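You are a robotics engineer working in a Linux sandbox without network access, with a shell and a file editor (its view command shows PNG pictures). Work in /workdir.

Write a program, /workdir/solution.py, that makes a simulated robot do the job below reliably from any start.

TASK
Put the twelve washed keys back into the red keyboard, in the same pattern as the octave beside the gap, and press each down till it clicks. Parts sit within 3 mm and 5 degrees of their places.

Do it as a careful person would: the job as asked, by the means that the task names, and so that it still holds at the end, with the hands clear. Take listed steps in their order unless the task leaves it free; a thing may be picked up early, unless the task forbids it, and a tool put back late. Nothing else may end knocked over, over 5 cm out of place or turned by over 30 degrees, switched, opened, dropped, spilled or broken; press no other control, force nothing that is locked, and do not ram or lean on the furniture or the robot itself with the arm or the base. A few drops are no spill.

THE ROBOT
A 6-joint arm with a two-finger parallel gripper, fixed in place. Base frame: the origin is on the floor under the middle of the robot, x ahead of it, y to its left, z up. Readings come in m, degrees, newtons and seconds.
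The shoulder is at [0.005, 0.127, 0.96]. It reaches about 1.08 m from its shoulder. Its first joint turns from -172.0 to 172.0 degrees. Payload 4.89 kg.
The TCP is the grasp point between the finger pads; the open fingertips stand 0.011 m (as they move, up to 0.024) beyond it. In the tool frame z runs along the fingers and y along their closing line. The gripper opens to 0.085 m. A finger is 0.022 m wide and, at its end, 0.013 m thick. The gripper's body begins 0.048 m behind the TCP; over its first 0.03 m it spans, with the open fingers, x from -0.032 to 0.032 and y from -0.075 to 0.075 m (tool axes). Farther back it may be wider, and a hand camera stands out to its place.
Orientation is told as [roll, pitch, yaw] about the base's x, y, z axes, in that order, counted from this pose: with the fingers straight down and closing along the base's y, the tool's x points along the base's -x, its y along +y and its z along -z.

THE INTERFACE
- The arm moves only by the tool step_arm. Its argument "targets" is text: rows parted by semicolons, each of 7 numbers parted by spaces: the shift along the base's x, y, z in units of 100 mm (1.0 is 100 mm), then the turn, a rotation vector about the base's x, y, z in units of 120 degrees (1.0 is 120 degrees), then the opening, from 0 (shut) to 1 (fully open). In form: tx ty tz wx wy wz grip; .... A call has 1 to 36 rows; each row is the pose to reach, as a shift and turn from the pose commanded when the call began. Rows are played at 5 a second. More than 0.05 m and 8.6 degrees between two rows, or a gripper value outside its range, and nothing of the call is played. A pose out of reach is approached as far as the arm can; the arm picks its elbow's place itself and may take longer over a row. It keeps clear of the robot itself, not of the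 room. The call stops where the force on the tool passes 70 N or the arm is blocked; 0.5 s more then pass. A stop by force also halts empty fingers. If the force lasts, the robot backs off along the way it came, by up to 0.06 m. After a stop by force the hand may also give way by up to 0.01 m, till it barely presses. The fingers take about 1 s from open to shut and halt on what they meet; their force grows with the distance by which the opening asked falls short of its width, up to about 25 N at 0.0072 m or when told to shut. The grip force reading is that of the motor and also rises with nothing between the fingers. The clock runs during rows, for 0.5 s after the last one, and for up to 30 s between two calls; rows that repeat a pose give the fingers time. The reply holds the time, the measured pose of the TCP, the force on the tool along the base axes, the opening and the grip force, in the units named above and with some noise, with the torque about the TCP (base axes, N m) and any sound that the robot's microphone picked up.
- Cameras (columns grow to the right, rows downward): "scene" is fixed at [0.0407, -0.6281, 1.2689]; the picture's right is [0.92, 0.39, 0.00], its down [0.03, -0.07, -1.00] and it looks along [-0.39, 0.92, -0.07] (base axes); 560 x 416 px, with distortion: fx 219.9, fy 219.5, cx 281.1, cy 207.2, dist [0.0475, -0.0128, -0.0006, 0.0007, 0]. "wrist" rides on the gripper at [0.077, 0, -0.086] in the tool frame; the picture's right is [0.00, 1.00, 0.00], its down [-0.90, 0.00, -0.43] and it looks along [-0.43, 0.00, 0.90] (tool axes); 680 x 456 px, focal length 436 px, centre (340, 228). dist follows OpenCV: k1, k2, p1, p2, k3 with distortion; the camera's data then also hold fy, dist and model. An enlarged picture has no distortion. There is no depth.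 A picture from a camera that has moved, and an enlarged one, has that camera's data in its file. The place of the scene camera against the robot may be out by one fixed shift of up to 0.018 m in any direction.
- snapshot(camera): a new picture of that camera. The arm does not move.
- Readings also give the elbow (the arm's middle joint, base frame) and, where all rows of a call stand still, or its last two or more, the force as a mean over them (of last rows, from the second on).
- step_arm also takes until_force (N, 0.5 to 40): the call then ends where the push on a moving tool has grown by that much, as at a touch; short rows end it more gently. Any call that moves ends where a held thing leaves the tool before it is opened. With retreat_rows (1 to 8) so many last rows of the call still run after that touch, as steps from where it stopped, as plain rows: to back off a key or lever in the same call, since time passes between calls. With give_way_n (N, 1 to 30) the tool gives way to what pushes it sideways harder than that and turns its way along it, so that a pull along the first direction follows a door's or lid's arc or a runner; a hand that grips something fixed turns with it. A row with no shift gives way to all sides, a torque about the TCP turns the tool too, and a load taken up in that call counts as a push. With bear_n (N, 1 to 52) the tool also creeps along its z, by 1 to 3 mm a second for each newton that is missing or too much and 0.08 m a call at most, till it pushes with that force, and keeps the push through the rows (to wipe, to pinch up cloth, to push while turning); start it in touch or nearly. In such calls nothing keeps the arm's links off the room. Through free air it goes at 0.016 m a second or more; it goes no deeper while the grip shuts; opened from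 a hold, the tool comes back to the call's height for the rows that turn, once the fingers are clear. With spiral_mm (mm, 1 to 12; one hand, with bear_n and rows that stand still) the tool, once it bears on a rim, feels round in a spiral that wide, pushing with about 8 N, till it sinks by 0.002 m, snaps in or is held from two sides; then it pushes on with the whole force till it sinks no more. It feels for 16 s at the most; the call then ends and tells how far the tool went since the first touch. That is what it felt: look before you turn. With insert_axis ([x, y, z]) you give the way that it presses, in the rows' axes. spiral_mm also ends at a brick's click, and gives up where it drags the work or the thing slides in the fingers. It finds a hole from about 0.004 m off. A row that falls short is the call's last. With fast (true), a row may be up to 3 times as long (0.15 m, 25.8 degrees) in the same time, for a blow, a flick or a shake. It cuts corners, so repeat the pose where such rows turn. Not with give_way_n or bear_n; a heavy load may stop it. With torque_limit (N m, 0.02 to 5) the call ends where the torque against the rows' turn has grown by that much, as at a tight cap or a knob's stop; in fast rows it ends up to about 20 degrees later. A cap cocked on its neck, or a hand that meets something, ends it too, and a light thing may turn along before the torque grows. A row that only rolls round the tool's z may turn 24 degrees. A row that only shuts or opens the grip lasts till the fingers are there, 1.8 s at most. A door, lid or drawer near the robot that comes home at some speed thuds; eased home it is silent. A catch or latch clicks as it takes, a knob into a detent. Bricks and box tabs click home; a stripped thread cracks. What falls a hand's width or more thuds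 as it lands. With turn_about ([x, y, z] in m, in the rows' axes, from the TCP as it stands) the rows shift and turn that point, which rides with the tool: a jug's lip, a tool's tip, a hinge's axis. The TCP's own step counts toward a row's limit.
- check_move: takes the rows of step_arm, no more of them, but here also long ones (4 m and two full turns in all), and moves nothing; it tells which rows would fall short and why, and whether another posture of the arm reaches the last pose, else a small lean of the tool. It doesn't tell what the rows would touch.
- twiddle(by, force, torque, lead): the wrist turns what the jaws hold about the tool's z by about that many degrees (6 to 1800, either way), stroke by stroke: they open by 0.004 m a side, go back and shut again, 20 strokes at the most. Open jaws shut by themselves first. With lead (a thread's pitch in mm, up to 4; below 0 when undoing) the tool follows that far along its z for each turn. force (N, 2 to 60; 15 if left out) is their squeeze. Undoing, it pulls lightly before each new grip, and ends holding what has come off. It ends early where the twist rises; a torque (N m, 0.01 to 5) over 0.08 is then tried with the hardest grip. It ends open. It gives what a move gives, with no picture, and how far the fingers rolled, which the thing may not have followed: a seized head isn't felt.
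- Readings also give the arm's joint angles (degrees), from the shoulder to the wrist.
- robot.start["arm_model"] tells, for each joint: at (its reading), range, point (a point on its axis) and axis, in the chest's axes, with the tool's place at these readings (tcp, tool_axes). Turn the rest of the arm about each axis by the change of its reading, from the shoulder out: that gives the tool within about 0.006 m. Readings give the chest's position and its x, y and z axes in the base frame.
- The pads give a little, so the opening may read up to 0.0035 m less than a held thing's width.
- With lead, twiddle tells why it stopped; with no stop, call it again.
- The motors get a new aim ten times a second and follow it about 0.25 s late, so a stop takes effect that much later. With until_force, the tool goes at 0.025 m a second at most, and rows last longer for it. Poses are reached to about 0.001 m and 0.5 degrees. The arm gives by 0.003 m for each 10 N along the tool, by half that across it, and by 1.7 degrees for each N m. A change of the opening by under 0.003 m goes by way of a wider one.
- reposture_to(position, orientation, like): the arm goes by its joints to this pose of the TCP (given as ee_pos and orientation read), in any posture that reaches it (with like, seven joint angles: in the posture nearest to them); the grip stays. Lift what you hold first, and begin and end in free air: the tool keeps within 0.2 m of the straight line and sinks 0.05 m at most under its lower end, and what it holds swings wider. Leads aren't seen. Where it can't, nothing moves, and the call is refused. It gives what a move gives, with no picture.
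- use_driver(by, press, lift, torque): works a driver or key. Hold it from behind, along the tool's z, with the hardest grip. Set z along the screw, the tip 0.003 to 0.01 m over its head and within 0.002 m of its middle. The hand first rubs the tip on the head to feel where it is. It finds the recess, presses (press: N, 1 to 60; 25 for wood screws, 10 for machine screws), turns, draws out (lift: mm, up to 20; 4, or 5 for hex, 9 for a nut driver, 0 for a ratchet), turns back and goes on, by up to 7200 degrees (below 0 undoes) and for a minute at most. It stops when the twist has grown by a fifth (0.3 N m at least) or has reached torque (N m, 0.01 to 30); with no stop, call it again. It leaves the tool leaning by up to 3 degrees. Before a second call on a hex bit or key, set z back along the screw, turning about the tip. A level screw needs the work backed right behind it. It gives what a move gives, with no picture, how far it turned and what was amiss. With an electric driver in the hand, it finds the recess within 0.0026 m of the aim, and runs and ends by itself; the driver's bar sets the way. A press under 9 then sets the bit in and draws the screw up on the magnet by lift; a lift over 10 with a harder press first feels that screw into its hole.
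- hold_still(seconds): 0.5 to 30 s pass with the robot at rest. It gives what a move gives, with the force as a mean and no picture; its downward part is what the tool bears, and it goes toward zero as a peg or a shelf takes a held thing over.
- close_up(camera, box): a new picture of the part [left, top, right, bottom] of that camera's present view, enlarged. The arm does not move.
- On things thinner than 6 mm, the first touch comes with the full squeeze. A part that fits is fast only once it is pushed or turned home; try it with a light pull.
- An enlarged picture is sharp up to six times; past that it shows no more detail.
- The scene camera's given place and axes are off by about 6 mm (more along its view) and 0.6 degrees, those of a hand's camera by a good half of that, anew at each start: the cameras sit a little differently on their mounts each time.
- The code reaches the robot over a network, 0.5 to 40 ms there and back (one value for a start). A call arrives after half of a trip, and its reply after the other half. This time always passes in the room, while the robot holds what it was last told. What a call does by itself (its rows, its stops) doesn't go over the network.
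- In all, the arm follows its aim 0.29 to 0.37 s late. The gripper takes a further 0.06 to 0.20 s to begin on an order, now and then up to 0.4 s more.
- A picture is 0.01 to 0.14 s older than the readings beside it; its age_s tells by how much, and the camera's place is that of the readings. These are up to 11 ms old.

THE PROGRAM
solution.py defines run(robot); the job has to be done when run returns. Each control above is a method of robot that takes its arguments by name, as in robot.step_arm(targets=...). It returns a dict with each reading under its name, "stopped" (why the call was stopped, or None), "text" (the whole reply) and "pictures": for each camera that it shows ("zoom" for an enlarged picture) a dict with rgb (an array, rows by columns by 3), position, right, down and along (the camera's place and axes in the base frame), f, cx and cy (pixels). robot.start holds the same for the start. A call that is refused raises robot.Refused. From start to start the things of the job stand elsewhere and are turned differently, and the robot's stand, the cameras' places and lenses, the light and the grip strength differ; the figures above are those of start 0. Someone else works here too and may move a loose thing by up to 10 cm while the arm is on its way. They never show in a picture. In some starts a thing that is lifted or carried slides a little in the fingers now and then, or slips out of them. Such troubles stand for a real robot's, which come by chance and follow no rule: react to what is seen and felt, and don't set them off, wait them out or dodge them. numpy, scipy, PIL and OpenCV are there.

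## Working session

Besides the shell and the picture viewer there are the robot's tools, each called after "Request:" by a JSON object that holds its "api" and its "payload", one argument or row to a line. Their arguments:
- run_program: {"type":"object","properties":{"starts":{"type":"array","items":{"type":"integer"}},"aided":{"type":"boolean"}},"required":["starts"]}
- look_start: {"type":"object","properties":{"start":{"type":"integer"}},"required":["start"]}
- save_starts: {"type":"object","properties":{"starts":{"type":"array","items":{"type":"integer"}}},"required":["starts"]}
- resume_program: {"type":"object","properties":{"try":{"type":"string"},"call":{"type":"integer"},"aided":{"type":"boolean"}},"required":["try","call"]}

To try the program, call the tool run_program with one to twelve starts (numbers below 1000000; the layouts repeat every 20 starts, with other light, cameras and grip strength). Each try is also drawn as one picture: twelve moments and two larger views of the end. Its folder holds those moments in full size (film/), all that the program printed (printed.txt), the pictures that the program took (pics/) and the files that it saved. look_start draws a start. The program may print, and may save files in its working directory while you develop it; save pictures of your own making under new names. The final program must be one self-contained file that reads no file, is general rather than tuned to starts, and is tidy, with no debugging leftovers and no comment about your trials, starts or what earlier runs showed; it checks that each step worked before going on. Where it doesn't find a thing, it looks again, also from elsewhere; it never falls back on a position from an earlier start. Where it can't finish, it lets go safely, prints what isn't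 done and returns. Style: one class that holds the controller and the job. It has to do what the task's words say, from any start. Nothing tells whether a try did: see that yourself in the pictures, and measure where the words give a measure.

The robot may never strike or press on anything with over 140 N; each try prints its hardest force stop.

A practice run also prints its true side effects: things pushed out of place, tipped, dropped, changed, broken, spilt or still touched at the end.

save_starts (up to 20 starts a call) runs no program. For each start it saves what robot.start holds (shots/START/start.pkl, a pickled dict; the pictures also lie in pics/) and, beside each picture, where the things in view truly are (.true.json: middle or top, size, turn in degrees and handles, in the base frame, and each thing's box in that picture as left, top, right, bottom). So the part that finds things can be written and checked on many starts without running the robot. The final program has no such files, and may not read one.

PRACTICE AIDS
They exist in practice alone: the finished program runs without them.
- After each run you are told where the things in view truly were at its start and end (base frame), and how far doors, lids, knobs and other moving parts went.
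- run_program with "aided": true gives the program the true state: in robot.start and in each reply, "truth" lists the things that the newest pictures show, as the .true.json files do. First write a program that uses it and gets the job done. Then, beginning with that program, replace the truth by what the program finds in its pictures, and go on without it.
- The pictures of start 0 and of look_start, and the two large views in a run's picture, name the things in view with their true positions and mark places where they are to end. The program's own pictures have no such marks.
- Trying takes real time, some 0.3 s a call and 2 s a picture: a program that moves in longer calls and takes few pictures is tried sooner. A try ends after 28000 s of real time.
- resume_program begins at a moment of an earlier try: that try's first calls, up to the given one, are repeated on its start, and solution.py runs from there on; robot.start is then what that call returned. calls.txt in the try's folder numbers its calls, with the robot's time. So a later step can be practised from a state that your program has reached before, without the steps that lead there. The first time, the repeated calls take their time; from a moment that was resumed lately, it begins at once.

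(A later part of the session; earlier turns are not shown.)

```bash
cd /workdir; sed -n 1,370p dev/p2.py
```

```text
class Setback(Exception):
    """A step did not work out."""


class KeyFitter:
    """Drives the arm and does the job."""

    def __init__(self, robot):
        self.robot, self.reply = robot, robot.start
        self.opening = 0.0
        arm = robot.start["arm_model"]
        joints = np.array(arm["point"]) * 1000
        self.axis = joints[0, :2] + np.array(robot.start["chest position"][:2]) * 1000
        self.wrist_aside = (joints[5] - joints[0]) @ arm["axis"][1]
        self.wrist_length = (joints[5] - np.array(arm["tcp"]) * 1000) @ np.negative(arm["axis"][6])
        self.given_mount = np.linalg.inv(self.tool) @ camera_pose(robot.start["pictures"]["wrist"])
        self.mount = self.given_mount
        self.keyboard = self.tray = None
        self.grips = {}  # for each slot in reach, the tool's pose in its key's axes
        self.held = None  # the key in the fingers, in the tool's axes
        self.loose = []  # the keys known to lie about
        self.home = []  # the slots whose keys have clicked
        self.clicked = False
        self.on_whites = True  # the colour of the keys that are being put in

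    # The arm.

    @property
    def tool(self):
        return pose(np.array(self.reply["ee_pos"]) * 1000, turn("xyz", *self.reply["orientation"]) @ TOOL_DOWN)

    @property
    def gap(self):
        return self.reply["opening"] * 1000

    def bearing(self, point):
        return heading(point[:2] - self.axis)

    def end_joints(self, tool):
        """The angles of the first and the last joint with the tool at this pose."""
        wrist = apply(tool, -self.wrist_length * Z)
        radius = max(np.linalg.norm(wrist[:2] - self.axis), abs(self.wrist_aside))
        first = self.bearing(wrist) - np.degrees(np.arcsin(self.wrist_aside / radius))
        return first, heading((turn("z", first) @ Y @ tool[:3, :3])[1::-1])

    def rows(self, steps):
        return "; ".join(" ".join(f"{value:.5f}" for value in (*step[:3] / 100, *step[3:] / 120, self.opening / FULL_OPENING))
                         for step in np.array(steps, float))

    def play(self, steps, **options):
        """Plays steps (shift and rotation vector from the pose at the start); tells whether all were played."""
        self.reply = self.robot.step_arm(targets=self.rows(steps), **options)
        self.clicked |= any(word in str(self.reply.get("heard")) for word in ("snap", "click"))
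        if self.held and (self.gap < 5 or "left the tool" in str(self.reply["stopped"])):
            self.held = None
            raise Setback("the key slipped out of the fingers")
        return not self.reply["stopped"]

    def path(self, target, pace):
        """Steps to the target that turn the way round that the last joint allows; far out, a turn bows inward."""
        start = self.tool
        (first, _), (new_first, new_last) = self.end_joints(start), self.end_joints(target)
        spin = wrap(new_first - first) + self.reply["joint angles"][-1] - new_last
        spin += wrap(heading(target[:3, 1]) - heading(start[:3, 1]) - spin)
        lean = Rotation.from_matrix(turn("z", -spin) @ target[:3, :3] @ start[:3, :3].T).as_rotvec(degrees=True)
        shift = target[:3, 3] - start[:3, 3]
        far = max(np.linalg.norm(end[:2, 3] - self.axis) for end in (start, target)) > FAR
        bow = turn("z", self.bearing(start[:3, 3] + shift / 2)) @ -X * min(2 * abs(spin), 180) * far
        count = int(max((np.linalg.norm(shift) + 4 * np.linalg.norm(bow)) / pace, (abs(spin) + np.linalg.norm(lean)) / 8)) + 1
        return [pose(s * shift + 4 * s * (1 - s) * bow, turn("z", s * spin) @ nudge(np.r_[0, 0, 0, s * lean])[:3, :3])
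                for s in np.arange(count + 1) / count]

    def can_reach(self, target):
        path, steps = self.path(target, 120), [np.zeros(6)]
        for where in path[:0:-max(1, len(path) // 10)][::-1]:
            step = offset(path[0], where)
            if np.linalg.norm(step[3:] - steps[-1][3:]) > 180:
                step[3:] *= 1 - 360 / np.linalg.norm(step[3:])
            steps.append(step)
        return "would fall short" not in self.robot.check_move(targets=self.rows(steps[1:]))["text"]

    def well_in_reach(self, target):
        return self.can_reach(pose(turn("z", self.bearing(target[:3, 3])) @ X * REACH_MARGIN) @ target)

    def reaching(self, tool):
        """This upright pose of the shut fingers, leant outward as far as the arm's reach asks."""
        for lean in (0, 15, 30, 45):
            target = tipped(tool, turn("z", self.bearing(tool[:3, 3])) @ -Y, lean)
            if self.well_in_reach(target):
                return target
        raise Setback("a place is out of the arm's reach")

    def awkward(self, tool):
        """Whether at this pose the fingers point back at the robot, or its last joint is near its end."""
        first, last = self.end_joints(tool)
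        return turn("z", first) @ X @ tool[:3, 2] < -0.3 or abs(last) > WRIST_LIMIT

    def move(self, target, pace=40.0):
        for _ in range(4):
            path = self.path(target, pace)
            for first in range(0, len(path) - 1, 20):
                start = path[first]
                steps = [np.r_[where[:3, 3] - start[:3, 3], offset(np.eye(4), where @ np.linalg.inv(start))[3:]]
                         for where in path[first + 1:first + 21]]
                if not self.play(steps + steps[-1:] * 3):
                    raise Setback(f"the arm was stopped ({self.reply['stopped']})")
            miss = offset(self.tool, target)
            if np.linalg.norm(miss[:3]) < 6 and np.linalg.norm(miss[3:]) < 2:
                return
        raise Setback("a place is out of the arm's reach")

    def align(self, target, across, along):
        """Moves to the target, again and again till the arm's scatter leaves it close enough."""
        for attempt in range(12):
            self.move(raised(target, attempt % 2))
            miss = offset(target, raised(self.tool, target[2, 3] - self.tool[2, 3]))
            if (abs(miss) / (1 + attempt / 12) < (along, across, along, 0.4, 0.4, 0.4)).all():
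                return

    def lift_to(self, z):
        """Goes straight up, unless the tool is that high already."""
        for _ in range(3):
            rise = z - self.tool[2, 3]
            if rise < 1.5:
                return
            if not self.play(np.linspace(0, (0, 0, rise, 0, 0, 0), int(rise / 20) + 2)[1:]):
                raise Setback(f"the arm was stopped ({self.reply['stopped']})")

    def push(self, shift, force, pace):
        """Goes by this shift, or till the push has grown by the force; tells whether it was stopped."""
        steps = np.linspace(0, (*shift, 0, 0, 0), min(int(np.linalg.norm(shift) / pace) + 2, 35))[1:]
        return not self.play([*steps, steps[-1]], until_force=force)

    def lower_to(self, z, force, pace=2.0):
        """Goes straight down to this height or to a touch, which is felt twice to be sure of it."""
        touched = False
        for _ in range(5):
            start = self.tool[2, 3]
            if start < z + 0.8:
                return
            touched, again = self.push((z - start) * Z, force, pace), touched
            if touched and again and start - self.tool[2, 3] < 1:
                return

    def set_fingers(self, opening):
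        self.opening = float(np.clip(opening, 0, FULL_OPENING))
        self.play(np.zeros((3, 6)))

    def safe_height(self, target):
        """The height from which the hand and its key clear everything on their way to the target."""
        points = np.vstack([hand_points(self.opening), self.held.corners if self.held else np.zeros(3)])
        hanging = max(-(points @ (step @ self.tool)[2, :3]).min() for step in self.path(target, np.inf))
        return hanging + max([self.keyboard[2, 3] + TRAVEL_CLEARANCE] + [key.corners[:, 2].max() + 12 for key in self.loose])

    def hover(self, target):
        """Goes to the target, or to the safe height over it if that is higher."""
        z = self.safe_height(target)
        self.lift_to(z)
        self.move(raised(target, max(z - target[2, 3], 0)))

    # Looking.

    def look(self):
        picture = self.robot.snapshot(camera="wrist")["pictures"]["wrist"]
        tool = pose(self.tool[:3, 3], camera_pose(picture)[:3, :3] @ self.given_mount[:3, :3].T)
        return make_view(picture, tool, self.mount, self.gap)

    def viewpoint(self, point, distance, swing=0.0, lean=0.0, roll=0.0):
        """The tool's pose that shows the point above the fingers, from the robot's side."""
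        axes = turn("ZYX", self.bearing(point) + swing, -lean, roll) @ TOOL_DOWN
        return pose(point - axes @ apply(self.mount, (0, -0.15 * distance, distance)), axes)

    def look_from(self, point, distance, swing, lean, roll):
        """A list of one view from about this side, counted from square to the keyboard; empty if out of reach."""
        square = wrap(2 * (heading(self.keyboard[:, 1]) - self.bearing(point))) / 2
        for extra in (0, 15, 30):
            target = self.viewpoint(point, distance, (square + swing) * (1 - extra / 45), lean + extra, roll)
            if self.can_reach(target):
                self.hover(target)
                return [self.look()]
        return []

    def look_round(self, point, distance):
        """Views of the point from four sides, with the fingers shut."""
        self.lift_to(self.safe_height(self.tool))
        self.opening = 0
        return [view for lean, roll in ROUND_VIEWS for view in self.look_from(point, distance, 0, lean, roll)]

    def look_from_above(self, point):
        """A wide view of the point, from over everything that stands on the desk."""
        self.lift_to(LOOKOUT_HEIGHT)
        while abs(swing := wrap(self.bearing(point) - self.bearing(self.tool[:3, 3]))) > 60:
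            yaw = self.bearing(self.tool[:3, 3]) + 50 * np.sign(swing)
            self.move(pose((*self.axis, LOOKOUT_HEIGHT), turn("z", yaw)) @ pose((500, 0, 0), TOOL_DOWN))
        for lean in (0, 10, 20, 30, 40):
            near, far = (self.viewpoint(point, distance, lean=lean) for distance in (0, 1))
            target = self.viewpoint(point, (LOOKOUT_HEIGHT - near[2, 3]) / (far[2, 3] - near[2, 3]), lean=lean)
            if self.can_reach(target):
                self.move(target)
                break
        return self.look()

    # The keyboard and the tray.

    @property
    def desk(self):
        return self.keyboard[2, 3] + DESK_LEVEL

    def dot_indices(self):
        return [*FIXED_DOTS, *(NOTES.index(slot) for slot in self.home if slot in WHITE)]

    def find_keyboard(self):
        """Looks at whatever is red, then all round, till the row of coloured dots shows."""
        start = self.bearing(self.tool[:3, 3])
        places = [self.keyboard[:3, 3]] if self.keyboard is not None else []
        places += red_patches(scene_view(self.robot.snapshot(camera="scene")["pictures"]["scene"]))[:3]
        for yaw in sorted(range(-150, 151, 30), key=lambda yaw: abs(yaw - start)):
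            places.append(np.array([*self.axis, DESK_GUESS]) + turn("z", yaw) @ (750, 0, 0))
        for place in places:
            for _ in range(3):
                view = self.look_from_above(place)
                keyboard = find_dot_row(view, self.dot_indices())
                if keyboard is not None:
                    self.keyboard = keyboard
                    return view
                patches = red_patches(view)
                if not patches or np.linalg.norm(patches[0] - place) < 40:
                    break
                place = patches[0]
        raise Setback("the keyboard is nowhere to be seen")

    def match_dots(self, view):
        """The keyboard's dots that show where they should: their places on it, and their pixels."""
        places, pixels = [], []
        for dot in find_dots(view, self.keyboard[2, 3]):
            place = apply(np.linalg.inv(self.keyboard), dot.point)
            index = round(place[0] / PITCH)
            if index in self.dot_indices() and np.hypot(place[0] - index * PITCH, place[1]) < 10 \
                    and dot.note == NOTES[index % 7] and abs(dot.radius - DOT_RADIUS) < 1:
                places.append((index * PITCH, 0, 0))
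                pixels.append(dot.pixel)
        return np.reshape(places, (-1, 3)), np.reshape(pixels, (-1, 2))

    def calibrate(self, first_view):
        """Finds the camera's true mount and the keyboard's pose together, from several sides."""
        views = [first_view]
        for x, distance, swing, lean, roll in CALIBRATION_VIEWS:
            views += self.look_from(apply(self.keyboard, (x, 0, 0)), distance, swing, lean, roll)
        sightings = [(view, *self.match_dots(view)) for view in views]
        if sum(len(places) >= 4 for _, places, _ in sightings) < 4:
            return False

        def solution(x):
            return self.given_mount @ nudge(x[:6]), self.keyboard @ pose(x[6:9], turn("z", x[9]))

        def misses(x):
            mount, keyboard = solution(x)
            for view in views:
                view.pose = view.tool @ mount
            return np.concatenate([(project(view, apply(keyboard, places)) - pixels).ravel()
                                   for view, places, pixels in sightings] + [x[:3] / 30, x[3:6] / 5])

        fit = least_squares(misses, np.zeros(10), loss="soft_l1", f_scale=0.3)
        if np.percentile(abs(fit.fun), 90) > 0.8:
            return False
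        self.mount, self.keyboard = solution(fit.x)
        return True

    def locate_keyboard(self):
        for _ in range(3):
            if self.calibrate(self.find_keyboard()):
                self.grips = {slot: grip for slot in SLOTS if (grip := self.grip_for(slot)) is not None}
                return
        raise Setback("the keyboard could not be measured")

    def grip_for(self, slot):
        """The most upright and central grip with which the arm reaches this slot, or None."""
        model, place = model_of(slot), self.keyboard @ seat(slot)
        outward = np.sign(place[:2, 1] @ (place[:2, 3] - self.axis))
        for lean, inward in FAR_GRIPS[:2 if outward > 0 else None]:
            point = model.grip - outward * inward * model.length * Y
            grip = tipped(fingers_at(point), outward * X, lean)
            if self.well_in_reach(place @ grip):
                return grip
        return None

    def track_keyboard(self, view):
        """Corrects the keyboard's place from a near view; tells whether it is still about where it was."""
        places, pixels = self.match_dots(view)
        if len(places) < 2:
            return False
        shifts = apply(np.linalg.inv(self.keyboard), on_level(view, pixels, self.keyboard[2, 3])) - places
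        shift = np.median(shifts, 0)
        self.keyboard = self.keyboard @ pose(shift)
        return np.linalg.norm(shift) < 3 and np.median(abs(shifts - shift)[:, 1]) < 0.5

    def locate_tray(self):
        """Looks round the keyboard till the whole tray shows."""
        beside = sorted((apply(self.keyboard, (x, y, 0)) for x, y in TRAY_PLACES), key=np.linalg.norm)
        around = [np.array([*self.axis, DESK_GUESS]) + turn("z", self.bearing(self.keyboard[:3, 3]) + yaw) @ (600, 0, 0)
                  for yaw in (0, -40, 40, -80, 80)]
        for place in beside + around:
            for attempt in range(3):
                tray, whole = find_tray(self.look_from_above(place), self.desk)
                if tray is None:
                    break
                if whole or attempt == 2:
                    self.tray = tray
                    return
                place = tray[:3, 3]
        raise Setback("the tray is nowhere to be seen")

    def slide_keyboard(self, start, way, distance):
        """Slides the keyboard with the shut fingers, from a place and along a way that are given in its axes."""
        self.opening = 0
        tools = [self.keyboard @ fingers_at(np.array(start), -Z, np.cross(up, way)) for up in (Z, -Z)]
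        tool, way = self.reaching(min(tools, key=self.awkward)), self.keyboard[:3, :3] @ way
        self.hover(tool)
        self.lower_to(tool[2, 3], 5, 3)
        if self.tool[2, 3] < tool[2, 3] + 3 and self.push(45 * way, 5, 2):
            self.push(distance * way, 30, 3)
            self.push(-10 * way, 30, 3)
        self.locate_keyboard()

    def draw_near(self):
        """Slides the keyboard nearer while slots are out of reach.

        It at most nudges the tray, and goes only a little further towards the desk's edge than the tray stands.
        """
        for way, hook, _ in SLIDES:
            if len(self.grips) < len(SLOTS) and self.keyboard[:2, :3] @ way @ (self.axis - self.keyboard[:2, 3]) > 0:
                self.locate_tray()
                corners = apply(np.linalg.inv(self.keyboard) @ self.tray, filled(((*TRAY_HALF, 0), (*-TRAY_HALF, 0)), (2, 2, 1)))
                ahead = np.sort(corners @ way) - (np.array(CASE_BLOCKS[0]) @ way).max()
                self.slide_keyboard(hook, way, np.clip(ahead[0] + TRAY_NUDGE if ahead[0] > -10 else ahead[2] + OVERHANG, 5, 100))

    def put_back(self, place):
        """Slides the keyboard back till it stands about at this pose."""
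        middle = pose(np.mean(CASE_BLOCKS[0], 0))
        for way, _, start in SLIDES[::-1] * 2:
            distance = offset(self.keyboard @ middle, place @ middle)[:3] @ -way
            if distance > 15:
                self.slide_keyboard(start, -way, distance)

    def fitted_keys(self):
        """The keys that sit in the keyboard."""
        seats = [(slot, 0) for slot in self.home] + [(slot, -7) for slot in SLOTS] + [("C", 7), ("B", 1)]
        return [Key(model_of(slot), self.keyboard @ pose((shift * PITCH, 0, 0)) @ seat(slot)) for slot, shift in seats]

    def floors(self):
        return [(self.tray, (-2000, -2000, -99), (2000, 2000, 0)), (self.tray, (*-TRAY_HALF, -99), (*TRAY_HALF, TRAY_FLOOR))]

    def obstacles(self, but=None):
        """Blocks for the keyboard, the tray's rim and all known keys but one."""
        blocks = [(self.keyboard, low, high) for low, high in CASE_BLOCKS]
        for quarter in range(4):
            x, y = np.roll(TRAY_HALF, quarter)
            blocks.append((self.tray @ pose(axes=turn("z", 90 * quarter)), (x - 5, -y, 0), (x, y, TRAY_RIM)))
        return blocks + [block for key in self.fitted_keys() + self.loose if key is not but for block in key.blocks]

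    def solids(self, but=None):
        return self.floors() + self.obstacles(but)

    def on_tray(self, point):
        return (abs(apply(np.linalg.inv(self.tray), point)[:2]) < TRAY_HALF).all()

    def on_keyboard(self, key):
        low, high = np.array(CASE_BLOCKS[0])[:, :2]
```

```bash
cd /workdir; sed -n 370,720p dev/p2.py; cat dev/dbg.py
```

```text
        low, high = np.array(CASE_BLOCKS[0])[:, :2]
        points = apply(np.linalg.inv(self.keyboard), key.spine)[:, :2]
        return ((low < points) & (points < high)).all(1).any()

    # Finding the loose keys.

    def missing(self):
        """The models of the keys that are neither home nor known to lie about."""
        models = [model_of(slot) for slot in SLOTS if slot not in self.home]
        for key in self.loose:
            models.pop([model is key.model for model in models].index(True))
        return models

    def lacks(self, model):
        return any(other is model for other in self.missing())

    def is_new(self, key):
        """Whether a key of this kind is missing and nothing else is known to be in its place."""
        return self.lacks(key.model) and not key.overlaps(self.solids())

    def note_key(self, key, least):
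        """Adds a new key to the known ones if it scores enough; a doubtful one has to rest on something."""
        rests = clearance(apply(key.pose, key.model.points), self.solids()).min() < 3
        if key.score > (least if rests else 0.75) and self.is_new(key):
            self.loose.append(key)

    def examine(self, point, distance):
        """Looks at a place from four sides, checks the keys known there and adds the upright ones; gives the views."""
        views = self.look_round(point, distance)
        for tray, whole in (find_tray(view, self.desk) for view in views[:1]):
            self.tray = tray if whole else self.tray
        for key in [key for key in self.loose if key.shows_in(views, 0.9)]:
            self.loose.remove(key)
            self.note_key(best_fit(views, key.model, [key.pose], self.solids()), 0.55)
        for view in views:
            for dot in find_dots(view, self.keyboard[2, 3]):
                if self.lacks(WHITE[dot.note]):
                    self.note_key(best_fit(views, WHITE[dot.note], white_from_dot(view, dot), self.solids(), False), 0.65)
            for guess in (Key(BLACK, bar) for bar in dark_bars(view, self.desk + TRAY_FLOOR + BLACK_HEIGHT)):
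                if self.on_tray(guess.middle) and guess.shows_in(views, 0.9) and self.is_new(guess):
                    self.note_key(best_fit(views, BLACK, [guess.pose], self.solids(), False), 0.65)
        return views

    def seek(self, point, distance):
        """Examines a place for missing keys of the colour in hand, however they lie, and looks closer at any find."""
        views = self.examine(point, distance)
        models = list({model.note: model for model in self.missing() if model.white == self.on_whites}.values())
        if len(views) < 2 or not models:
            return
        bars = unexplained_bars(views, models[0], self.fitted_keys() + self.loose, point, self.desk + np.arange(12, 80, 6))
        found = [best_fit(views, model, [where for bar in bars for where in lying_poses(model, bar)], self.solids())
                 for model in models]
        for key in sorted(found, key=lambda key: -key.score):
            self.note_key(key, 0.45)
            if key in self.loose:
                self.examine(key.middle, 280)

    def search(self):
        """Looks over the tray, the keyboard and the desk round them till a missing key turns up."""
        count = len(self.missing())
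        self.locate_tray()
        middle, slots = self.tray[:3, 3], apply(self.keyboard, (70, 50, DESK_LEVEL))
        places = [middle, (middle + slots) / 2, slots]
        places += [apply(self.tray, (x, y, 0)) for x, y in product((-120, 120), (-110, 110))]
        for place in places:
            self.seek(place + 25 * Z, 420 if place is middle else 330)
            if len(self.missing()) < count:
                return
        raise Setback("a key is nowhere to be seen")

    # Taking and setting down.

    def take(self, key, grip, width):
        """Comes down on a key and closes the fingers, with the tool at the pose grip in the axes of the key laid flat."""
        target, spread = key.varied(roll=key.roll) @ grip, key.spread(width)
        rise = key.corners[:, 2].max() + 4 - apply(target, hand_points(width))[:, 2].min()
        self.opening = spread + 8
        self.align(raised(target, rise), 0.6, 1.0)
        self.lower_to(target[2, 3], 5, 3)
        if self.tool[2, 3] > target[2, 3] + 2:
            raise Setback("the fingers met something beside the key")
        self.set_fingers(0)
        if not width - 2.5 < self.gap < spread + 2.5:
            raise Setback("the fingers did not close on the key")
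        self.held = Key(key.model, np.linalg.inv(grip @ pose(offset(target, self.tool)[:3] * (X + Z))))

    def let_go(self):
        self.held = None
        self.set_fingers(self.gap + 6)

    @staticmethod
    def room_for(key, grip, width, solids):
        """How far the open hand stays from the solids when it takes a key, or that key as it is lifted."""
        hand = apply(key.varied(roll=key.roll) @ grip, hand_points(key.spread(width) + 8))
        return clearance(np.vstack([hand, key.spine + 20 * Z]), solids).min()

    def free_grips(self, key, then, solids):
        """The grips, the best first, that are free both where a key lies and once its axis then points down."""
        choices, solids = [], nearby(solids, key.spine, 70)
        for grip, width, merit in grips(key.model, key.down, then):
            target = key.varied(roll=key.roll) @ grip
            above_floor = (key.model.corners @ then).max() - (apply(grip, hand_points(width + 8)) @ then).max()
            if above_floor > 1 and not self.awkward(target) and (room := self.room_for(key, grip, width, solids)) > 0.8:
                camera_inward = target[:2, 0] @ (self.axis - key.middle[:2]) > 0
                choices.append((merit + 2 * min(room, 2) + camera_inward, grip, width))
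        return [choice[1:] for choice in sorted(choices, key=lambda choice: -choice[0])]

    @staticmethod
    def next_down(model, down):
        """The axis to turn down next: a key that lies on a wrong side gets upright by way of its foot."""
        return -Z if down[1] or down[2] < 0 else model.foot

    def free_place(self, then):
        """A pose on the tray for the held key, with its axis then down, that leaves room for the next grip."""
        model, obstacles = self.held.model, self.obstacles()
        level = Rotation.align_vectors([-Z], [then])[0].as_matrix()
        standing = pose((0, 0, (model.corners @ then).max()), level) @ pose(then * (then @ model.middle) - model.middle)
        grip, onward = np.linalg.inv(self.held.pose), self.next_down(model, then)
        tools = grip, fingers_at(model.grip) if (then == onward).all() else next(grips(model, then, onward))[0]
        body = np.vstack([filled(block, (3, 9, 3)) for block in model.blocks])
        choices = []
        for x, y, yaw in product(range(-120, 121, 20), range(-80, 81, 20), range(0, 360, 15)):
            where = self.tray @ pose((x, y, TRAY_FLOOR), turn("z", yaw)) @ standing
            if not any(self.awkward(where @ tool) for tool in tools):
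                choices.append((min(clearance(apply(where, body), obstacles).min(), 25) - np.hypot(x, y) / 50, where))
        hands = np.vstack([apply(tool, hand_points(self.gap + 8)) for tool in tools])
        choices = [(min(room, clearance(apply(where, hands), obstacles).min() + 8), where)
                   for room, where in sorted(choices, key=lambda choice: -choice[0])[:150]]
        for _, where in sorted(choices, key=lambda choice: -choice[0])[:30]:
            if all(self.can_reach(where @ tool) for tool in tools):
                return where
        raise Setback("the tray has no free place in reach")

    def set_down(self, then):
        """Sets the held key down on the tray with its axis then pointing down."""
        self.lift_to(self.safe_height(self.tool))
        key = Key(self.held.model, self.free_place(then))
        target = key.pose @ np.linalg.inv(self.held.pose)
        self.hover(target)
        self.align(raised(target, 16), 1.5, 1.5)
        self.lower_to(target[2, 3] - 4, 3, 1.5)
        self.let_go()
        self.loose.append(key)
        return key

    def rearrange(self, key):
        """Brings a key one step nearer to standing upright and free on the tray; tells whether it could."""
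        steady = abs(key.roll) < 10 and not self.on_keyboard(key)
        for then in (self.next_down(key.model, key.down), key.down) if steady else (key.down,):
            for grip, width in self.free_grips(key, then, self.solids(key))[:4]:
                if self.can_reach(key.pose @ grip):
                    self.hover(key.varied(roll=key.roll) @ grip)
                    self.loose.remove(key)
                    self.take(key, grip, width)
                    self.seek(self.set_down(then).middle, 280)
                    return True
        return False

    def drag(self, key):
        """Slides a hemmed-in key under the fingertips to where it can be taken; tells whether there was a way."""
        solids, yaw = self.solids(key), heading(self.keyboard[:, 1])
        body = apply(key.pose, key.model.points) + Z
        slack = min(clearance(body, solids).min(), 0) - 1.5
        top = np.array([*key.middle[:2], key.corners[:, 2].max()])
        fingers = [pose(top, turn("z", yaw + spin)) @ fingers_at(across * Y)
                   for across, spin in product((0, -4, 4, -8, 8, -12, 12), range(0, 360, 90))]
        for length, way in product(range(10, 140, 10), range(0, 360, 90)):
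            path = np.linspace(0, turn("z", yaw + way) @ X * length, length // 5 + 1)
            moved = Key(key.model, pose(path[-1]) @ key.pose)
            if clearance(np.vstack(body + path[:, None]), solids).min() > slack and self.free_grips(moved, key.down, solids):
                for tool in fingers:
                    swept = np.vstack(apply(tool, hand_points(0)) + path[::2, None])
                    if not self.awkward(tool) and clearance(swept - 2 * Z, solids).min() > 0.5 and self.can_reach(tool):
                        self.hover(tool)
                        self.align(raised(tool, 6), 1, 1)
                        self.lower_to(tool[2, 3] - 15, 3, 1.5)
                        self.push(path[-1] * (1 + 8 / length), 12, 4)
                        self.loose[self.loose.index(key)] = moved
                        self.seek(moved.middle, 280)
                        return True
        return False

    # Putting a key in.

    def is_ready(self, key, grip):
        """Whether a key stands upright, with room for this grip."""
        return (key.pose[2, 2] > 0.97 and abs(key.roll) < 5 and abs(self.end_joints(key.pose @ grip)[1]) < WRIST_LIMIT
                and self.room_for(key, grip, key.model.width, self.solids(key)) > 0.8 and self.can_reach(key.pose @ grip))

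    def pick(self, key, grip):
        """Takes an upright key after a near look at it."""
        model = key.model
        self.opening = model.width + 8
        self.hover(key.pose @ grip)
        self.loose.remove(key)
        key = fit_key([self.look()], model, key.pose, (3, 3, .5, .1, .1, 3), (12, 8, 5, 3, 2, 2))
        if key.score < 0.65:
            raise Setback("the key is no longer where it was")
        self.take(key, grip, model.width)

    def measure_held(self, view):
        """Finds how the key sits in the fingers."""
        model, guess = self.held.model, view.tool @ self.held.pose
        key = fit_key([view], model, guess, (.3, 4, 4, 5, .2, .3), (12, 8, 5, 3, 2, 2))
        if key.score < 0.5:
            raise Setback("the key sits askew in the fingers")
        if (abs(offset(guess @ pose(model.grip), key.pose @ pose(model.grip))[1:4]) < (1.2, 2, 1.5)).all():
            key = fit_key([view], model, guess, (.3, .5, .03, .03, .03, .3))
        self.held = Key(model, np.linalg.inv(view.tool) @ key.pose)

    def insert(self, slot):
        """Lowers the held key onto its posts and lets go."""
        white = self.held.model.white
        for _ in range(4):
            self.hover(self.keyboard @ seat(slot) @ np.linalg.inv(self.held.pose) @ pose((0 if white else 15, 0, 0)))
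            view = self.look()
            self.measure_held(view)
            if not self.track_keyboard(view):
                raise Setback("the keyboard is no longer where it was")
            goal = self.keyboard @ seat(slot) @ np.linalg.inv(self.held.pose)
            self.align(raised(goal, WHITE_HEIGHT + BLACK_RISE + 3), 0.3, 0.5)
            self.lower_to(self.keyboard[2, 3] + 0.7 - lowest_tip(goal[:3, :3])[2], 4)
            if self.tool[2, 3] - goal[2, 3] < POST_HEIGHT + 4:
                self.let_go()
                return
        raise Setback("the key would not go into its slot")

    def press(self, slot, looks_home=False):
        """Presses the key with shut fingers till it clicks, or just once if it looks home already."""
        model = model_of(slot)
        x = model.grip[0] + {"C": 2, "F": 2, "E": -2, "B": -2}.get(slot, 0)
        for y, force in ((0, 14), (-25, 18), (25, 18), (0, 28)):
            top = self.reaching(self.keyboard @ seat(slot) @ fingers_at((x, model.grip[1] + y, 0)))
            self.lift_to(self.safe_height(top))
            self.opening = 0
            self.hover(top)
            self.move(raised(top, POST_HEIGHT + 6))
            self.push((top[2, 3] - self.tool[2, 3] - force / 1.6) * Z, force, 1.5)
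            if (self.clicked or looks_home) and self.tool[2, 3] < top[2, 3] + 2:
                self.home.append(slot)
                return
        raise Setback("the key did not click")

    # The job.

    def next_step(self, slots):
        """Puts a key into one of these slots, or does what has to come first."""
        keys = sorted(self.loose, key=lambda key: np.linalg.norm(key.middle - self.keyboard[:3, 3]))
        pairs = [(slot, key) for slot in slots for key in keys if key.model is model_of(slot)]
        self.clicked = False
        for slot, key in pairs:
            miss = abs(offset(self.keyboard @ seat(slot), key.pose))
            if (miss < (1.5, 2, POST_HEIGHT + 2, 6, 5, 1.5)).all():
                self.loose.remove(key)
                return self.press(slot, (miss[2:4] < 1).all())
        in_way = [key for key in keys if self.on_keyboard(key)]
        for slot, key in pairs:
            if all(other is key for other in in_way) and self.is_ready(key, self.grips[slot]):
                self.pick(key, self.grips[slot])
                self.insert(slot)
                return self.press(slot)
        wanted = [key for _, key in pairs]
        beside = [key for key in keys if any(nearby(key.blocks, other.spine, 30) for other in in_way + wanted)]
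        for stuck in (in_way, wanted, beside):
            if any(map(self.rearrange, stuck)) or any(map(self.drag, stuck)):
                return
        if pairs:
            raise Setback("no key can be taken")
        self.search()

    def free_hand(self):
        """Sets down or lets go what the fingers hold; gives the place on the desk that the hand is over then."""
        if self.held:
            self.set_down(Key(self.held.model, self.tool @ self.held.pose).down)
        elif self.gap > max(self.opening, 3):
            self.let_go()
        return apply(self.tool, TIP * Z) * (X + Y) + (self.desk + 25) * Z

    def recover(self):
        """Frees the hand, makes sure of the keyboard and looks afresh at the place where the hand was."""
        place = self.free_hand()
        if not self.track_keyboard(self.look_from_above(self.keyboard[:3, 3])):
            self.locate_keyboard()
        self.seek(place, 330)

    def fill(self, slots):
        """Fills these slots, and recovers from setbacks on the way."""
        self.on_whites = slots[0] in WHITE
        setbacks, upset = 0, False
        for _ in range(STEP_LIMIT):
            todo = [slot for slot in slots if slot in self.grips and slot not in self.home]
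            if not todo or setbacks > SETBACK_LIMIT:
                return
            try:
                if upset:
                    self.recover()
                upset = False
                self.next_step(todo)
            except (Setback, self.robot.Refused) as setback:
                print(f"Setback: {setback}.")
                setbacks, upset = setbacks + 1, True

    def review(self):
        """Looks over the finished octave and presses again any key that stands proud."""
        views = self.look_round(apply(self.keyboard, (70, 50, 0)), 280)
        for slot in list(self.home) if views else ():
            where = self.keyboard @ seat(slot)
            key = fit_key(views, model_of(slot), where, (1, 1, 4, 2, 1, 1))
            if key.score > 0.3 and key.pose[2, 3] > where[2, 3] + 2:
                self.home.remove(slot)
                self.press(slot, looks_home=True)

    def withdraw(self):
        """Lets go of any key, on the tray or else just where it is, and takes the hand clear."""
        try:
            if self.tray is not None:
                self.free_hand()
        except (Setback, self.robot.Refused):
            if self.held:
                self.held = None
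                self.lower_to(self.desk + TIP, 3)
                self.let_go()
        self.play(np.linspace(0, (0, 0, 100, 0, 0, 0), 6)[1:])

    def run(self):
        try:
            self.locate_keyboard()
            first_place, too_far = self.keyboard, len(self.grips) < len(SLOTS)
            self.draw_near()
            self.search()
            self.fill(NOTES)
            self.examine(np.mean([key.middle for key in self.loose] or [self.tray[:3, 3]], 0), 280)
            self.fill(list(BLACK_SLOTS))
            self.review()
            if too_far:
                self.put_back(first_place)
        except (Setback, self.robot.Refused) as setback:
            print(f"Stopped: {setback}.")
        self.withdraw()
        todo = [slot for slot in SLOTS if slot not in self.home]
        print(f"Not done: the keys for {', '.join(todo)} are not home." if todo else "All twelve keys are home.")


def run(robot):
    KeyFitter(robot).run()


# ---------------- development only ----------------
import pickle as _pk, time as _tm, traceback as _tb
import warnings; warnings.simplefilter("ignore")
np.set_printoptions(precision=1, suppress=True, linewidth=200)
_LOG = []
_VIEWS = []
def _log(*a):
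    _LOG.append(" ".join(str(x) for x in a))
def _fmt(x):
    if isinstance(x, np.ndarray) and x.shape == (4, 4):
        return "%s%s" % (x[:3, 3], Rotation.from_matrix(x[:3, :3]).as_euler("xyz", degrees=True))
    if isinstance(x, Key): return _fmt(x.model) + _fmt(x.pose) + "q%.2f" % x.score
    if isinstance(x, SimpleNamespace):
        if hasattr(x, "n"): return "view%d" % x.n
        if hasattr(x, "model"): return _fmt(x.model) + _fmt(x.pose) + ("q%.2f" % x.share if hasattr(x, "share") else "")
        if hasattr(x, "corners"): return next((n for n in WHITE if WHITE[n] is x), "blk")
        return "ns"
    if isinstance(x, (list, tuple)): return "[" + ", ".join(_fmt(y) for y in x) + "]"
    if isinstance(x, (float, np.floating)): return "%.2f" % x
    return str(x)
_QUIET = {"well_in_reach", "reaching", "grip_for", "end_joints", "look_round", "rows", "path", "bearing", "viewpoint", "safe_height", "awkward", "obstacles", "floors", "fitted_keys", "on_tray", "on_keyboard", "missing", "is_new", "spot_keys", "room_for", "is_ready", "look_from", "hover", "push", "lacks", "solids", "free_grips", "note_key", "let_go", "fill", "dot_indices", "dot_indices", "play", "look", "match_dots", "fit_black", "can_reach", "move", "lift_to", "note_keys", "run", "__init__"} | set(globals().get("_MORE_QUIET", ()))
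_depth = [0]
def _wrap(name, f):
    def g(self, *a, **k):
        at = len(_LOG); _LOG.append(""); _depth[0] += 1; r = "RAISED"
        head = " " * _depth[0] + "t%.0f %s(%s)" % (self.reply["t"], name, ", ".join(_fmt(x) for x in a))
        if name == "pick": self._g = a[1]
        try:
            r = f(self, *a, **k); return r
        except Exception as e:
            r = "RAISED " + repr(e); raise
        finally:
            _depth[0] -= 1; extra = ""
            if name in ("calibrate", "track_keyboard") and self.keyboard is not None:
                extra = " kb " + _fmt(self.keyboard) + (" mount %s" % offset(self.given_mount, self.mount) if name == "calibrate" else "")
            if name in ("measure_held", "pick") and self.held is not None:
                extra = " held-off %s" % offset(np.linalg.inv(self._g) @ pose(self.held.model.grip), self.held.pose @ pose(self.held.model.grip))
            if name == "align": extra = " miss %s" % offset(a[0], self.tool)
            if name == "lower_to": extra = " tip-kb %.1f F%s" % (self.tool[2, 3] + lowest_tip(self.tool[:3, :3])[2] - self.keyboard[2, 3], self.reply["wrist_force"])
            if name == "examine":
                extra = " missing " + "".join(m.note or "#" for m in self.missing()) + " | " + " ".join(_fmt(q) if (q.pose[2, 2] < .995 or not self.on_tray(q.middle) or q.score < .75) else "%s%.2f" % (q.model.note or "#", q.score) for q in self.loose)
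                for d in _VIEWS[-4:]: d["fits"] = [(_fmt(q.model), q.pose, q.score) for q in self.loose]
            if name == "locate_keyboard": extra = " leans " + " ".join("%s:%.0f/%.0f" % (q, np.degrees(np.arccos(min(1, -g[2, 2]))), apply(g, TIP * Z)[1]) for q, g in self.grips.items() if g[2, 2] > -.999) + " n=%d" % len(self.grips)
            if name == "locate_tray": extra = " " + _fmt(self.tray)
            if name == "push" : extra = " F%s at %s" % (self.reply["wrist_force"], self.tool[:3, 3])
            if name == "press": extra = " tip-kb %.1f" % (self.tool[2, 3] + lowest_tip(self.tool[:3, :3])[2] - self.keyboard[2, 3])
            if name == "set_fingers": extra = " gap %.1f" % self.gap
            _LOG[at] = head + ("" if r is None else " -> " + _fmt(r)) + extra
    return g
for _n, _f in list(vars(KeyFitter).items()):
    if callable(_f) and not isinstance(_f, staticmethod) and _n not in _QUIET:
        setattr(KeyFitter, _n, _wrap(_n, _f))
_play = KeyFitter.play
def _play2(self, steps, **k):
    r = _play(self, steps, **k)
    st = self.reply["stopped"]
    if self.reply.get("heard") or (st and "until_force" not in k) or (st and "as much as was asked" not in st):
        _log(" " * _depth[0], " !", self.reply.get("heard", ""), (st or "")[:150])
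    return r
KeyFitter.play = _play2
_look = KeyFitter.look
def _look2(self, *a, **k):
    v = _look(self, *a, **k); v.n = len(_VIEWS)
    _VIEWS.append(dict(tool=v.tool, mount=self.mount, gap=self.gap, f=v.f, cx=v.centre[0] + .5, cy=v.centre[1] + .5, keyboard=self.keyboard, home=list(self.home), tray=self.tray, loose=[(_fmt(q.model), q.pose) for q in self.loose],
                       held=None if self.held is None else (_fmt(self.held.model), self.held.pose), png=cv2.imencode(".png", v.rgb.astype(np.uint8))[1]))
    return v
KeyFitter.look = _look2
_fit = fit_key
def fit_key(views, model, guess, *a, **k):
    r = _fit(views, model, guess, *a, **k)
    if len(views) == 1:
        _VIEWS[views[0].n].setdefault("fits", []).append((_fmt(model), r.pose, r.score)); _log(" " * _depth[0], "  fit view%d" % views[0].n, _fmt(r))
    return r
def run(robot):
    t0 = _tm.process_time()
    try:
        KeyFitter(robot).run()
    except Exception:
        _log(_tb.format_exc()); print(_tb.format_exc()[-600:])
    _log("cpu %.0f views %d" % (_tm.process_time() - t0, len(_VIEWS)))
    open("log.txt", "w").write("\n".join(_LOG) + "\n"); _pk.dump(_VIEWS, open("views.pkl", "wb"))
```

```bash
cd /workdir; wc runs/026_start4/log.txt; cat runs/026_start4/printed.txt | head -40; sed -n 1,60p runs/026_start4/log.txt | cut -c1-230
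```

```text
  441  4563 32727 runs/026_start4/log.txt
Setback: the fingers met something beside the key.
Setback: the fingers met something beside the key.
Setback: the fingers met something beside the key.
Setback: the fingers met something beside the key.
Setback: the fingers met something beside the key.
Setback: the fingers met something beside the key.
Setback: the fingers met something beside the key.
Setback: the fingers met something beside the key.
Setback: the fingers met something beside the key.
Setback: the fingers met something beside the key.
Setback: the fingers met something beside the key.
Setback: the key did not click.
Setback: no key can be taken.
Setback: no key can be taken.
Setback: no key can be taken.
Setback: no key can be taken.
Setback: no key can be taken.
Setback: no key can be taken.
Setback: no key can be taken.
Setback: no key can be taken.
Setback: no key can be taken.
Setback: no key can be taken.
Not done: the keys for E, F, G, A, B, A# are not home.
 t0 locate_keyboard() leans C:30/35 D:40/37 E:45/83 C#:30/-10 D#:40/-8 n=5
  t0 find_keyboard() -> view0
   t0 look_from_above([-40.3 912.6 740. ]) -> view0
  t4 calibrate(view0) -> True kb [ 18.7 995.6 756.1][  0.    0.  131.5] mount [-1.6 -2.4  5.   0.  -0.1 -0.4]
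 t23 draw_near()
  t23 locate_tray() [278.6 618.5 720.1][  0.   0. 135.]
   t23 look_from_above([249.3 598.8 756.1]) -> view7
  t38 slide_keyboard([20, 88, -8], [0. 1. 0.], 46.87)
   t48 lower_to(775.85, 5, 3) tip-kb -8.1 F[-1.5, 0.7, 0.8]
   t62 locate_keyboard() leans C:15/34 D:30/35 E:40/37 F:45/61 C#:15/-11 D#:30/-10 F#:45/7 n=7
    t62 find_keyboard() -> view8
     t62 look_from_above([ 18.7 995.6 756.1]) -> view8
    t75 calibrate(view8) -> True kb [-17.6 979.4 756.4][  0.    0.  137.6] mount [-1.6 -2.7  4.7 -0.1 -0.1 -0.4]
  t93 locate_tray() [278.8 619.1 720.4][  0.    0.  135.1]
   t93 look_from_above([254.2 609.7 756.4]) -> view15
  t107 slide_keyboard([12, 77, -13], [-1. -0. -0.], 95.97)
   t116 lower_to(771.07, 5, 3) tip-kb -13.9 F[0.3, 0.1, 0.9]
   t132 locate_keyboard() leans E:15/34 F:15/34 G:30/35 A:30/35 B:45/61 F#:15/-11 G#:15/-11 A#:30/-10 n=12
    t132 find_keyboard() -> view20
     t132 look_from_above([-17.6 979.4 756.4]) -> view16
     t143 look_from_above([-135.4  942.5  740. ]) -> view17
     t146 look_from_above([-115.  1034.9  740. ]) -> view18
     t148 look_from_above([-142.4  962.6  740. ]) -> view19
     t150 look_from_above([192.2 782.4 740. ]) -> view20
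    t154 calibrate(view20) -> True kb [ 50.7 917.4 756.2][  0.    0.  135.9] mount [-1.6 -3.3  4.6 -0.2 -0.1 -0.5]
 t172 search()
  t172 locate_tray() [299.8 598.9 720.2][  0.   0. 136.]
   t172 look_from_above([311.3 539.6 756.2]) -> view27
  t183 seek([299.8 598.9 745.2], 420)
   t183 examine([299.8 598.9 745.2], 420) -> [view28, view29, view30, view31] missing  | E1.08 A1.05 C1.08 F1.08 D1.07 B1.03 G1.09 #0.82 #0.84 #0.79 #0.86 #0.93
 t192 next_step([C, D, E, F, G, A, B])
  t192 pick(C[169.4 592.5 744.2][  0.1   0.7 -44.1]q1.08, [-4.5 45.  13.7][180.   0. -90.]) held-off [0.  0.3 0.8 0.  0.  0. ]
     fit view32 C[169.3 592.5 744.1][  0.1   0.7 -44.1]q1.00
   t206 take(C[169.3 592.5 744.1][  0.1   0.7 -44.1]q1.00, [-4.5 45.  13.7][180.   0. -90.], 13.25)
    t206 align([197.3 628.  773.2][-180.     0.1 -134.1], 0.60, 1.00) miss [-0.1  0.  -1.4  0.2  0.  -0. ]
    t209 lower_to(758.00, 5, 3) tip-kb -23.3 F[0.4, 0.6, -0.4]
    t211 set_fingers(0) gap 13.6
  t213 insert(C)
   t222 measure_held(view33) held-off [-0.2 -0.   0.8  0.  -0.   0. ]
      fit view33 C[ 51.3 915.6 808.2][  1.1  -0.4 135.6]q0.69
      fit view33 C[ 51.1 915.4 807.9][  0.1  -0.4 135.6]q0.63
   t222 track_keyboard(view33) -> True kb [ 50.9 917.8 756.2][  0.    0.  135.9]
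   t222 align([ 22.7 882.5 802.4][180.   -0.   45.9], 0.30, 0.50) miss [ 0.3  0.3 -0.3 -0.3  0.3 -0.2]
   t226 lower_to(781.13, 4) tip-kb 0.1 F[0.7, -0.5, 0.0]
   t230 set_fingers(19.20) gap 19.0
  t232 press(C) tip-kb -0.4
    ! snap 
 t240 next_step([D, E, F, G, A, B])
  t240 pick(D[327.2 439.2 743.9][  0.2  -0.5 -43.9]q1.07, [ 0.  45.  13.7][180.   0. -90.]) held-off [ 0.  -0.4 -0.   0.   0.   0. ]
     fit view34 D[326.9 438.9 744. ][  0.2  -0.5 -44. ]q1.00
   t251 take(D[326.9 438.9 744. ][  0.2  -0.5 -44. ]q1.00, [ 0.  45.  13.7][180.   0. -90.], 13.20)
    t251 align([358.2 471.2 773.2][-180.     0.2 -134. ], 0.60, 1.00) miss [-0.5  0.6  0.8  0.2 -0.2 -0.2]
    t253 lower_to(757.88, 5, 3) tip-kb -22.5 F[-0.2, -0.2, -0.6]
    t256 set_fingers(0) gap 13.2
  t258 insert(D)
   t268 measure_held(view35) held-off [-0.2 -1.   2.4  0.9 -0.   0.1]
      fit view35 D[ 34.3 934.9 811. ][  1.2  -0.1 135.8]q0.61
   t268 track_keyboard(view35) -> True kb [ 50.7 917.8 756.2][  0.    0.  135.9]
   t268 align([  1.4 901.  800.8][180.   -0.9  45.8], 0.30, 0.50) miss [ 0.4  0.2 -0.5  0.3 -0.   0.1]
   t270 lower_to(781.19, 4) tip-kb 0.7 F[-0.8, -0.3, 0.7]
```

Request:
{"api": "look_start", "payload": {
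  "start": 4
}}

```text
t: 0.0
ee_pos: [-0.1314, 0.4546, 1.0834]
orientation: [0.1, 0.0, 0.0]
wrist_force: [-0.1, -0.4, 0.1]
ft_torque: [0.01, 0.01, 0.01]
opening: 0.0854
grasp_force: 0.0
joint angles: [97.1, -1.8, 0.0, 100.5, 98.8, 90.0, 97.1]
elbow: [0.0559, -0.0151, 1.3857]
chest position: [-0.0, 0.0001, 0.9601]
chest axes: [[1.0, 0.0, 0.0], [0.0, 1.0, 0.0], [0.0, 0.0, 1.0]]
pictures: runs/027_start4/pics/000_scene.png, runs/027_start4/pics/000_wrist.png
```

View /workdir/runs/027_start4/pics/000_scene.png

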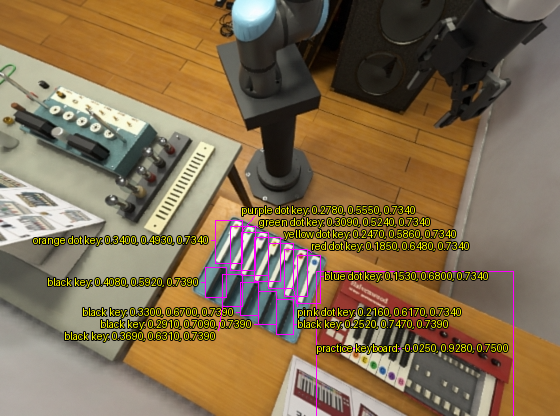

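```bash
cd /workdir; sed -n 60,90p runs/026_start4/log.txt | cut -c1-230; echo ...; grep -n "A#" runs/026_start4/log.txt | cut -c1-200 | head -20; ls runs/026_start4 runs/027_start4 runs/027_start4/pics; cat runs/027_start4/pics/000_scene.true.json 2>/dev/null | head -c 2500
```

```text
   t270 lower_to(781.19, 4) tip-kb 0.7 F[-0.8, -0.3, 0.7]
   t273 set_fingers(19.20) gap 19.3
  t275 press(D) tip-kb -0.5
    ! snap stopped in row 18: the force on the tool changed by as much as was asked; the commanded pose now lies on the row's line, as far along as the tool got
 t283 next_step([E, F, G, A, B]) -> RAISED Setback('the fingers met something beside the key')
  t283 pick(E[232.4 531.3 743.9][  0.2   0.  -44.2]q1.08, [ 4.5 40.6 15.7][180. -15. -90.]) -> RAISED Setback('the fingers met something beside the key')
     fit view36 E[232.1 531.2 744.3][  0.2   0.  -44.2]q1.00
   t293 take(E[232.1 531.2 744.3][  0.2   0.  -44.2]q1.00, [ 4.5 40.6 15.7][180. -15. -90.], 13.25) -> RAISED Setback('the fingers met something beside the key')
    t293 align([263.6 557.2 775.4][-180.   -14.8 -134.2], 0.60, 1.00) miss [ 0.4  0.1 -2.   0.2  0.1  0. ]
    t296 lower_to(760.09, 5, 3) tip-kb -16.6 F[-0.6, 0.2, 1.9]
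 t299 recover()
  t299 free_hand() -> [257.5 552.4 745.2]
  t299 look_from_above([ 50.7 917.8 756.2]) -> view37
  t306 track_keyboard(view37) -> True kb [ 51.1 918.2 756.2][  0.    0.  135.9]
  t306 seek([257.5 552.4 745.2], 330)
   t306 examine([257.5 552.4 745.2], 330) -> [view38, view39, view40, view41] missing  | #0.84 #0.93 A1.09 F1.09 B1.10 G1.10 #0.81 #0.75 #0.75 E1.11
 t317 next_step([E, F, G, A, B]) -> RAISED Setback('the fingers met something beside the key')
  t317 pick(E[231.9 531.4 743.9][  0.2  -0.1 -44.3]q1.11, [ 4.5 40.6 15.7][180. -15. -90.]) -> RAISED Setback('the fingers met something beside the key')
     fit view42 E[231.9 531.1 744. ][  0.2  -0.1 -44.2]q1.00
   t326 take(E[231.9 531.1 744. ][  0.2  -0.1 -44.2]q1.00, [ 4.5 40.6 15.7][180. -15. -90.], 13.25) -> RAISED Setback('the fingers met something beside the key')
    t326 align([263.4 557.1 775.2][-180.   -14.8 -134.2], 0.60, 1.00) miss [ 0.3 -0.2  0.3 -0.3  0.1 -0. ]
    t329 lower_to(759.86, 5, 3) tip-kb -16.7 F[0.5, 0.9, 2.0]
 t332 recover()
  t332 free_hand() -> [258.2 552.  745.2]
  t332 look_from_above([ 51.1 918.2 756.2]) -> view43
  t339 track_keyboard(view43) -> True kb [ 50.9 918.  756.2][  0.    0.  135.9]
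  t339 seek([258.2 552.  745.2], 330)
   t339 examine([258.2 552.  745.2], 330) -> [view44, view45, view46, view47] missing  | #0.84 #0.93 A1.08 F1.08 B1.09 G1.09 #0.81 #0.78 #0.76 E1.11
 t350 next_step([E, F, G, A, B]) -> RAISED Setback('the fingers met something beside the key')
  t350 pick(E[231.9 531.4 743.9][  0.2   0.2 -44.3]q1.11, [ 4.5 40.6 15.7][180. -15. -90.]) -> RAISED Setback('the fingers met something beside the key')
     fit view48 E[232.  531.4 744.2][  0.1   0.2 -44.2]q1.00
...
18:   t132 locate_keyboard() leans E:15/34 F:15/34 G:30/35 A:30/35 B:45/61 F#:15/-11 G#:15/-11 A#:30/-10 n=12
191: t630 next_step([C#, D#, F#, G#, A#])
212: t689 next_step([D#, F#, G#, A#])
229: t736 next_step([F#, G#, A#])
245: t784 next_step([G#, A#])
267: t840 next_step([A#]) -> RAISED Setback('the key did not click')
274:  t859 insert(A#)
281:  t884 press(A#) -> RAISED Setback('the key did not click') tip-kb 4.3
289: t973 next_step([A#]) -> RAISED Setback('no key can be taken')
302: t1087 next_step([A#]) -> RAISED Setback('no key can be taken')
315: t1220 next_step([A#]) -> RAISED Setback('no key can be taken')
328: t1352 next_step([A#]) -> RAISED Setback('no key can be taken')
341: t1498 next_step([A#]) -> RAISED Setback('no key can be taken')
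354: t1623 next_step([A#]) -> RAISED Setback('no key can be taken')
367: t1757 next_step([A#]) -> RAISED Setback('no key can be taken')
380: t1886 next_step([A#]) -> RAISED Setback('no key can be taken')
393: t2014 next_step([A#]) -> RAISED Setback('no key can be taken')
406: t2147 next_step([A#]) -> RAISED Setback('no key can be taken')
417:   t2277 locate_keyboard() leans E:15/34 F:15/34 G:30/35 A:30/35 B:45/61 F#:15/-11 G#:15/-11 A#:30/-10 n=12
423:   t2319 locate_keyboard() leans E:15/34 F:15/34 G:30/35 A:30/35 B:45/61 F#:15/-11 G#:30/-10 A#:30/-10 n=12
runs/026_start4:
calls.txt
film.png
log.txt
printed.txt
solution.py

runs/027_start4:
pics

runs/027_start4/pics:
000_scene.json
000_scene.png
000_wrist.json
000_wrist.png
```

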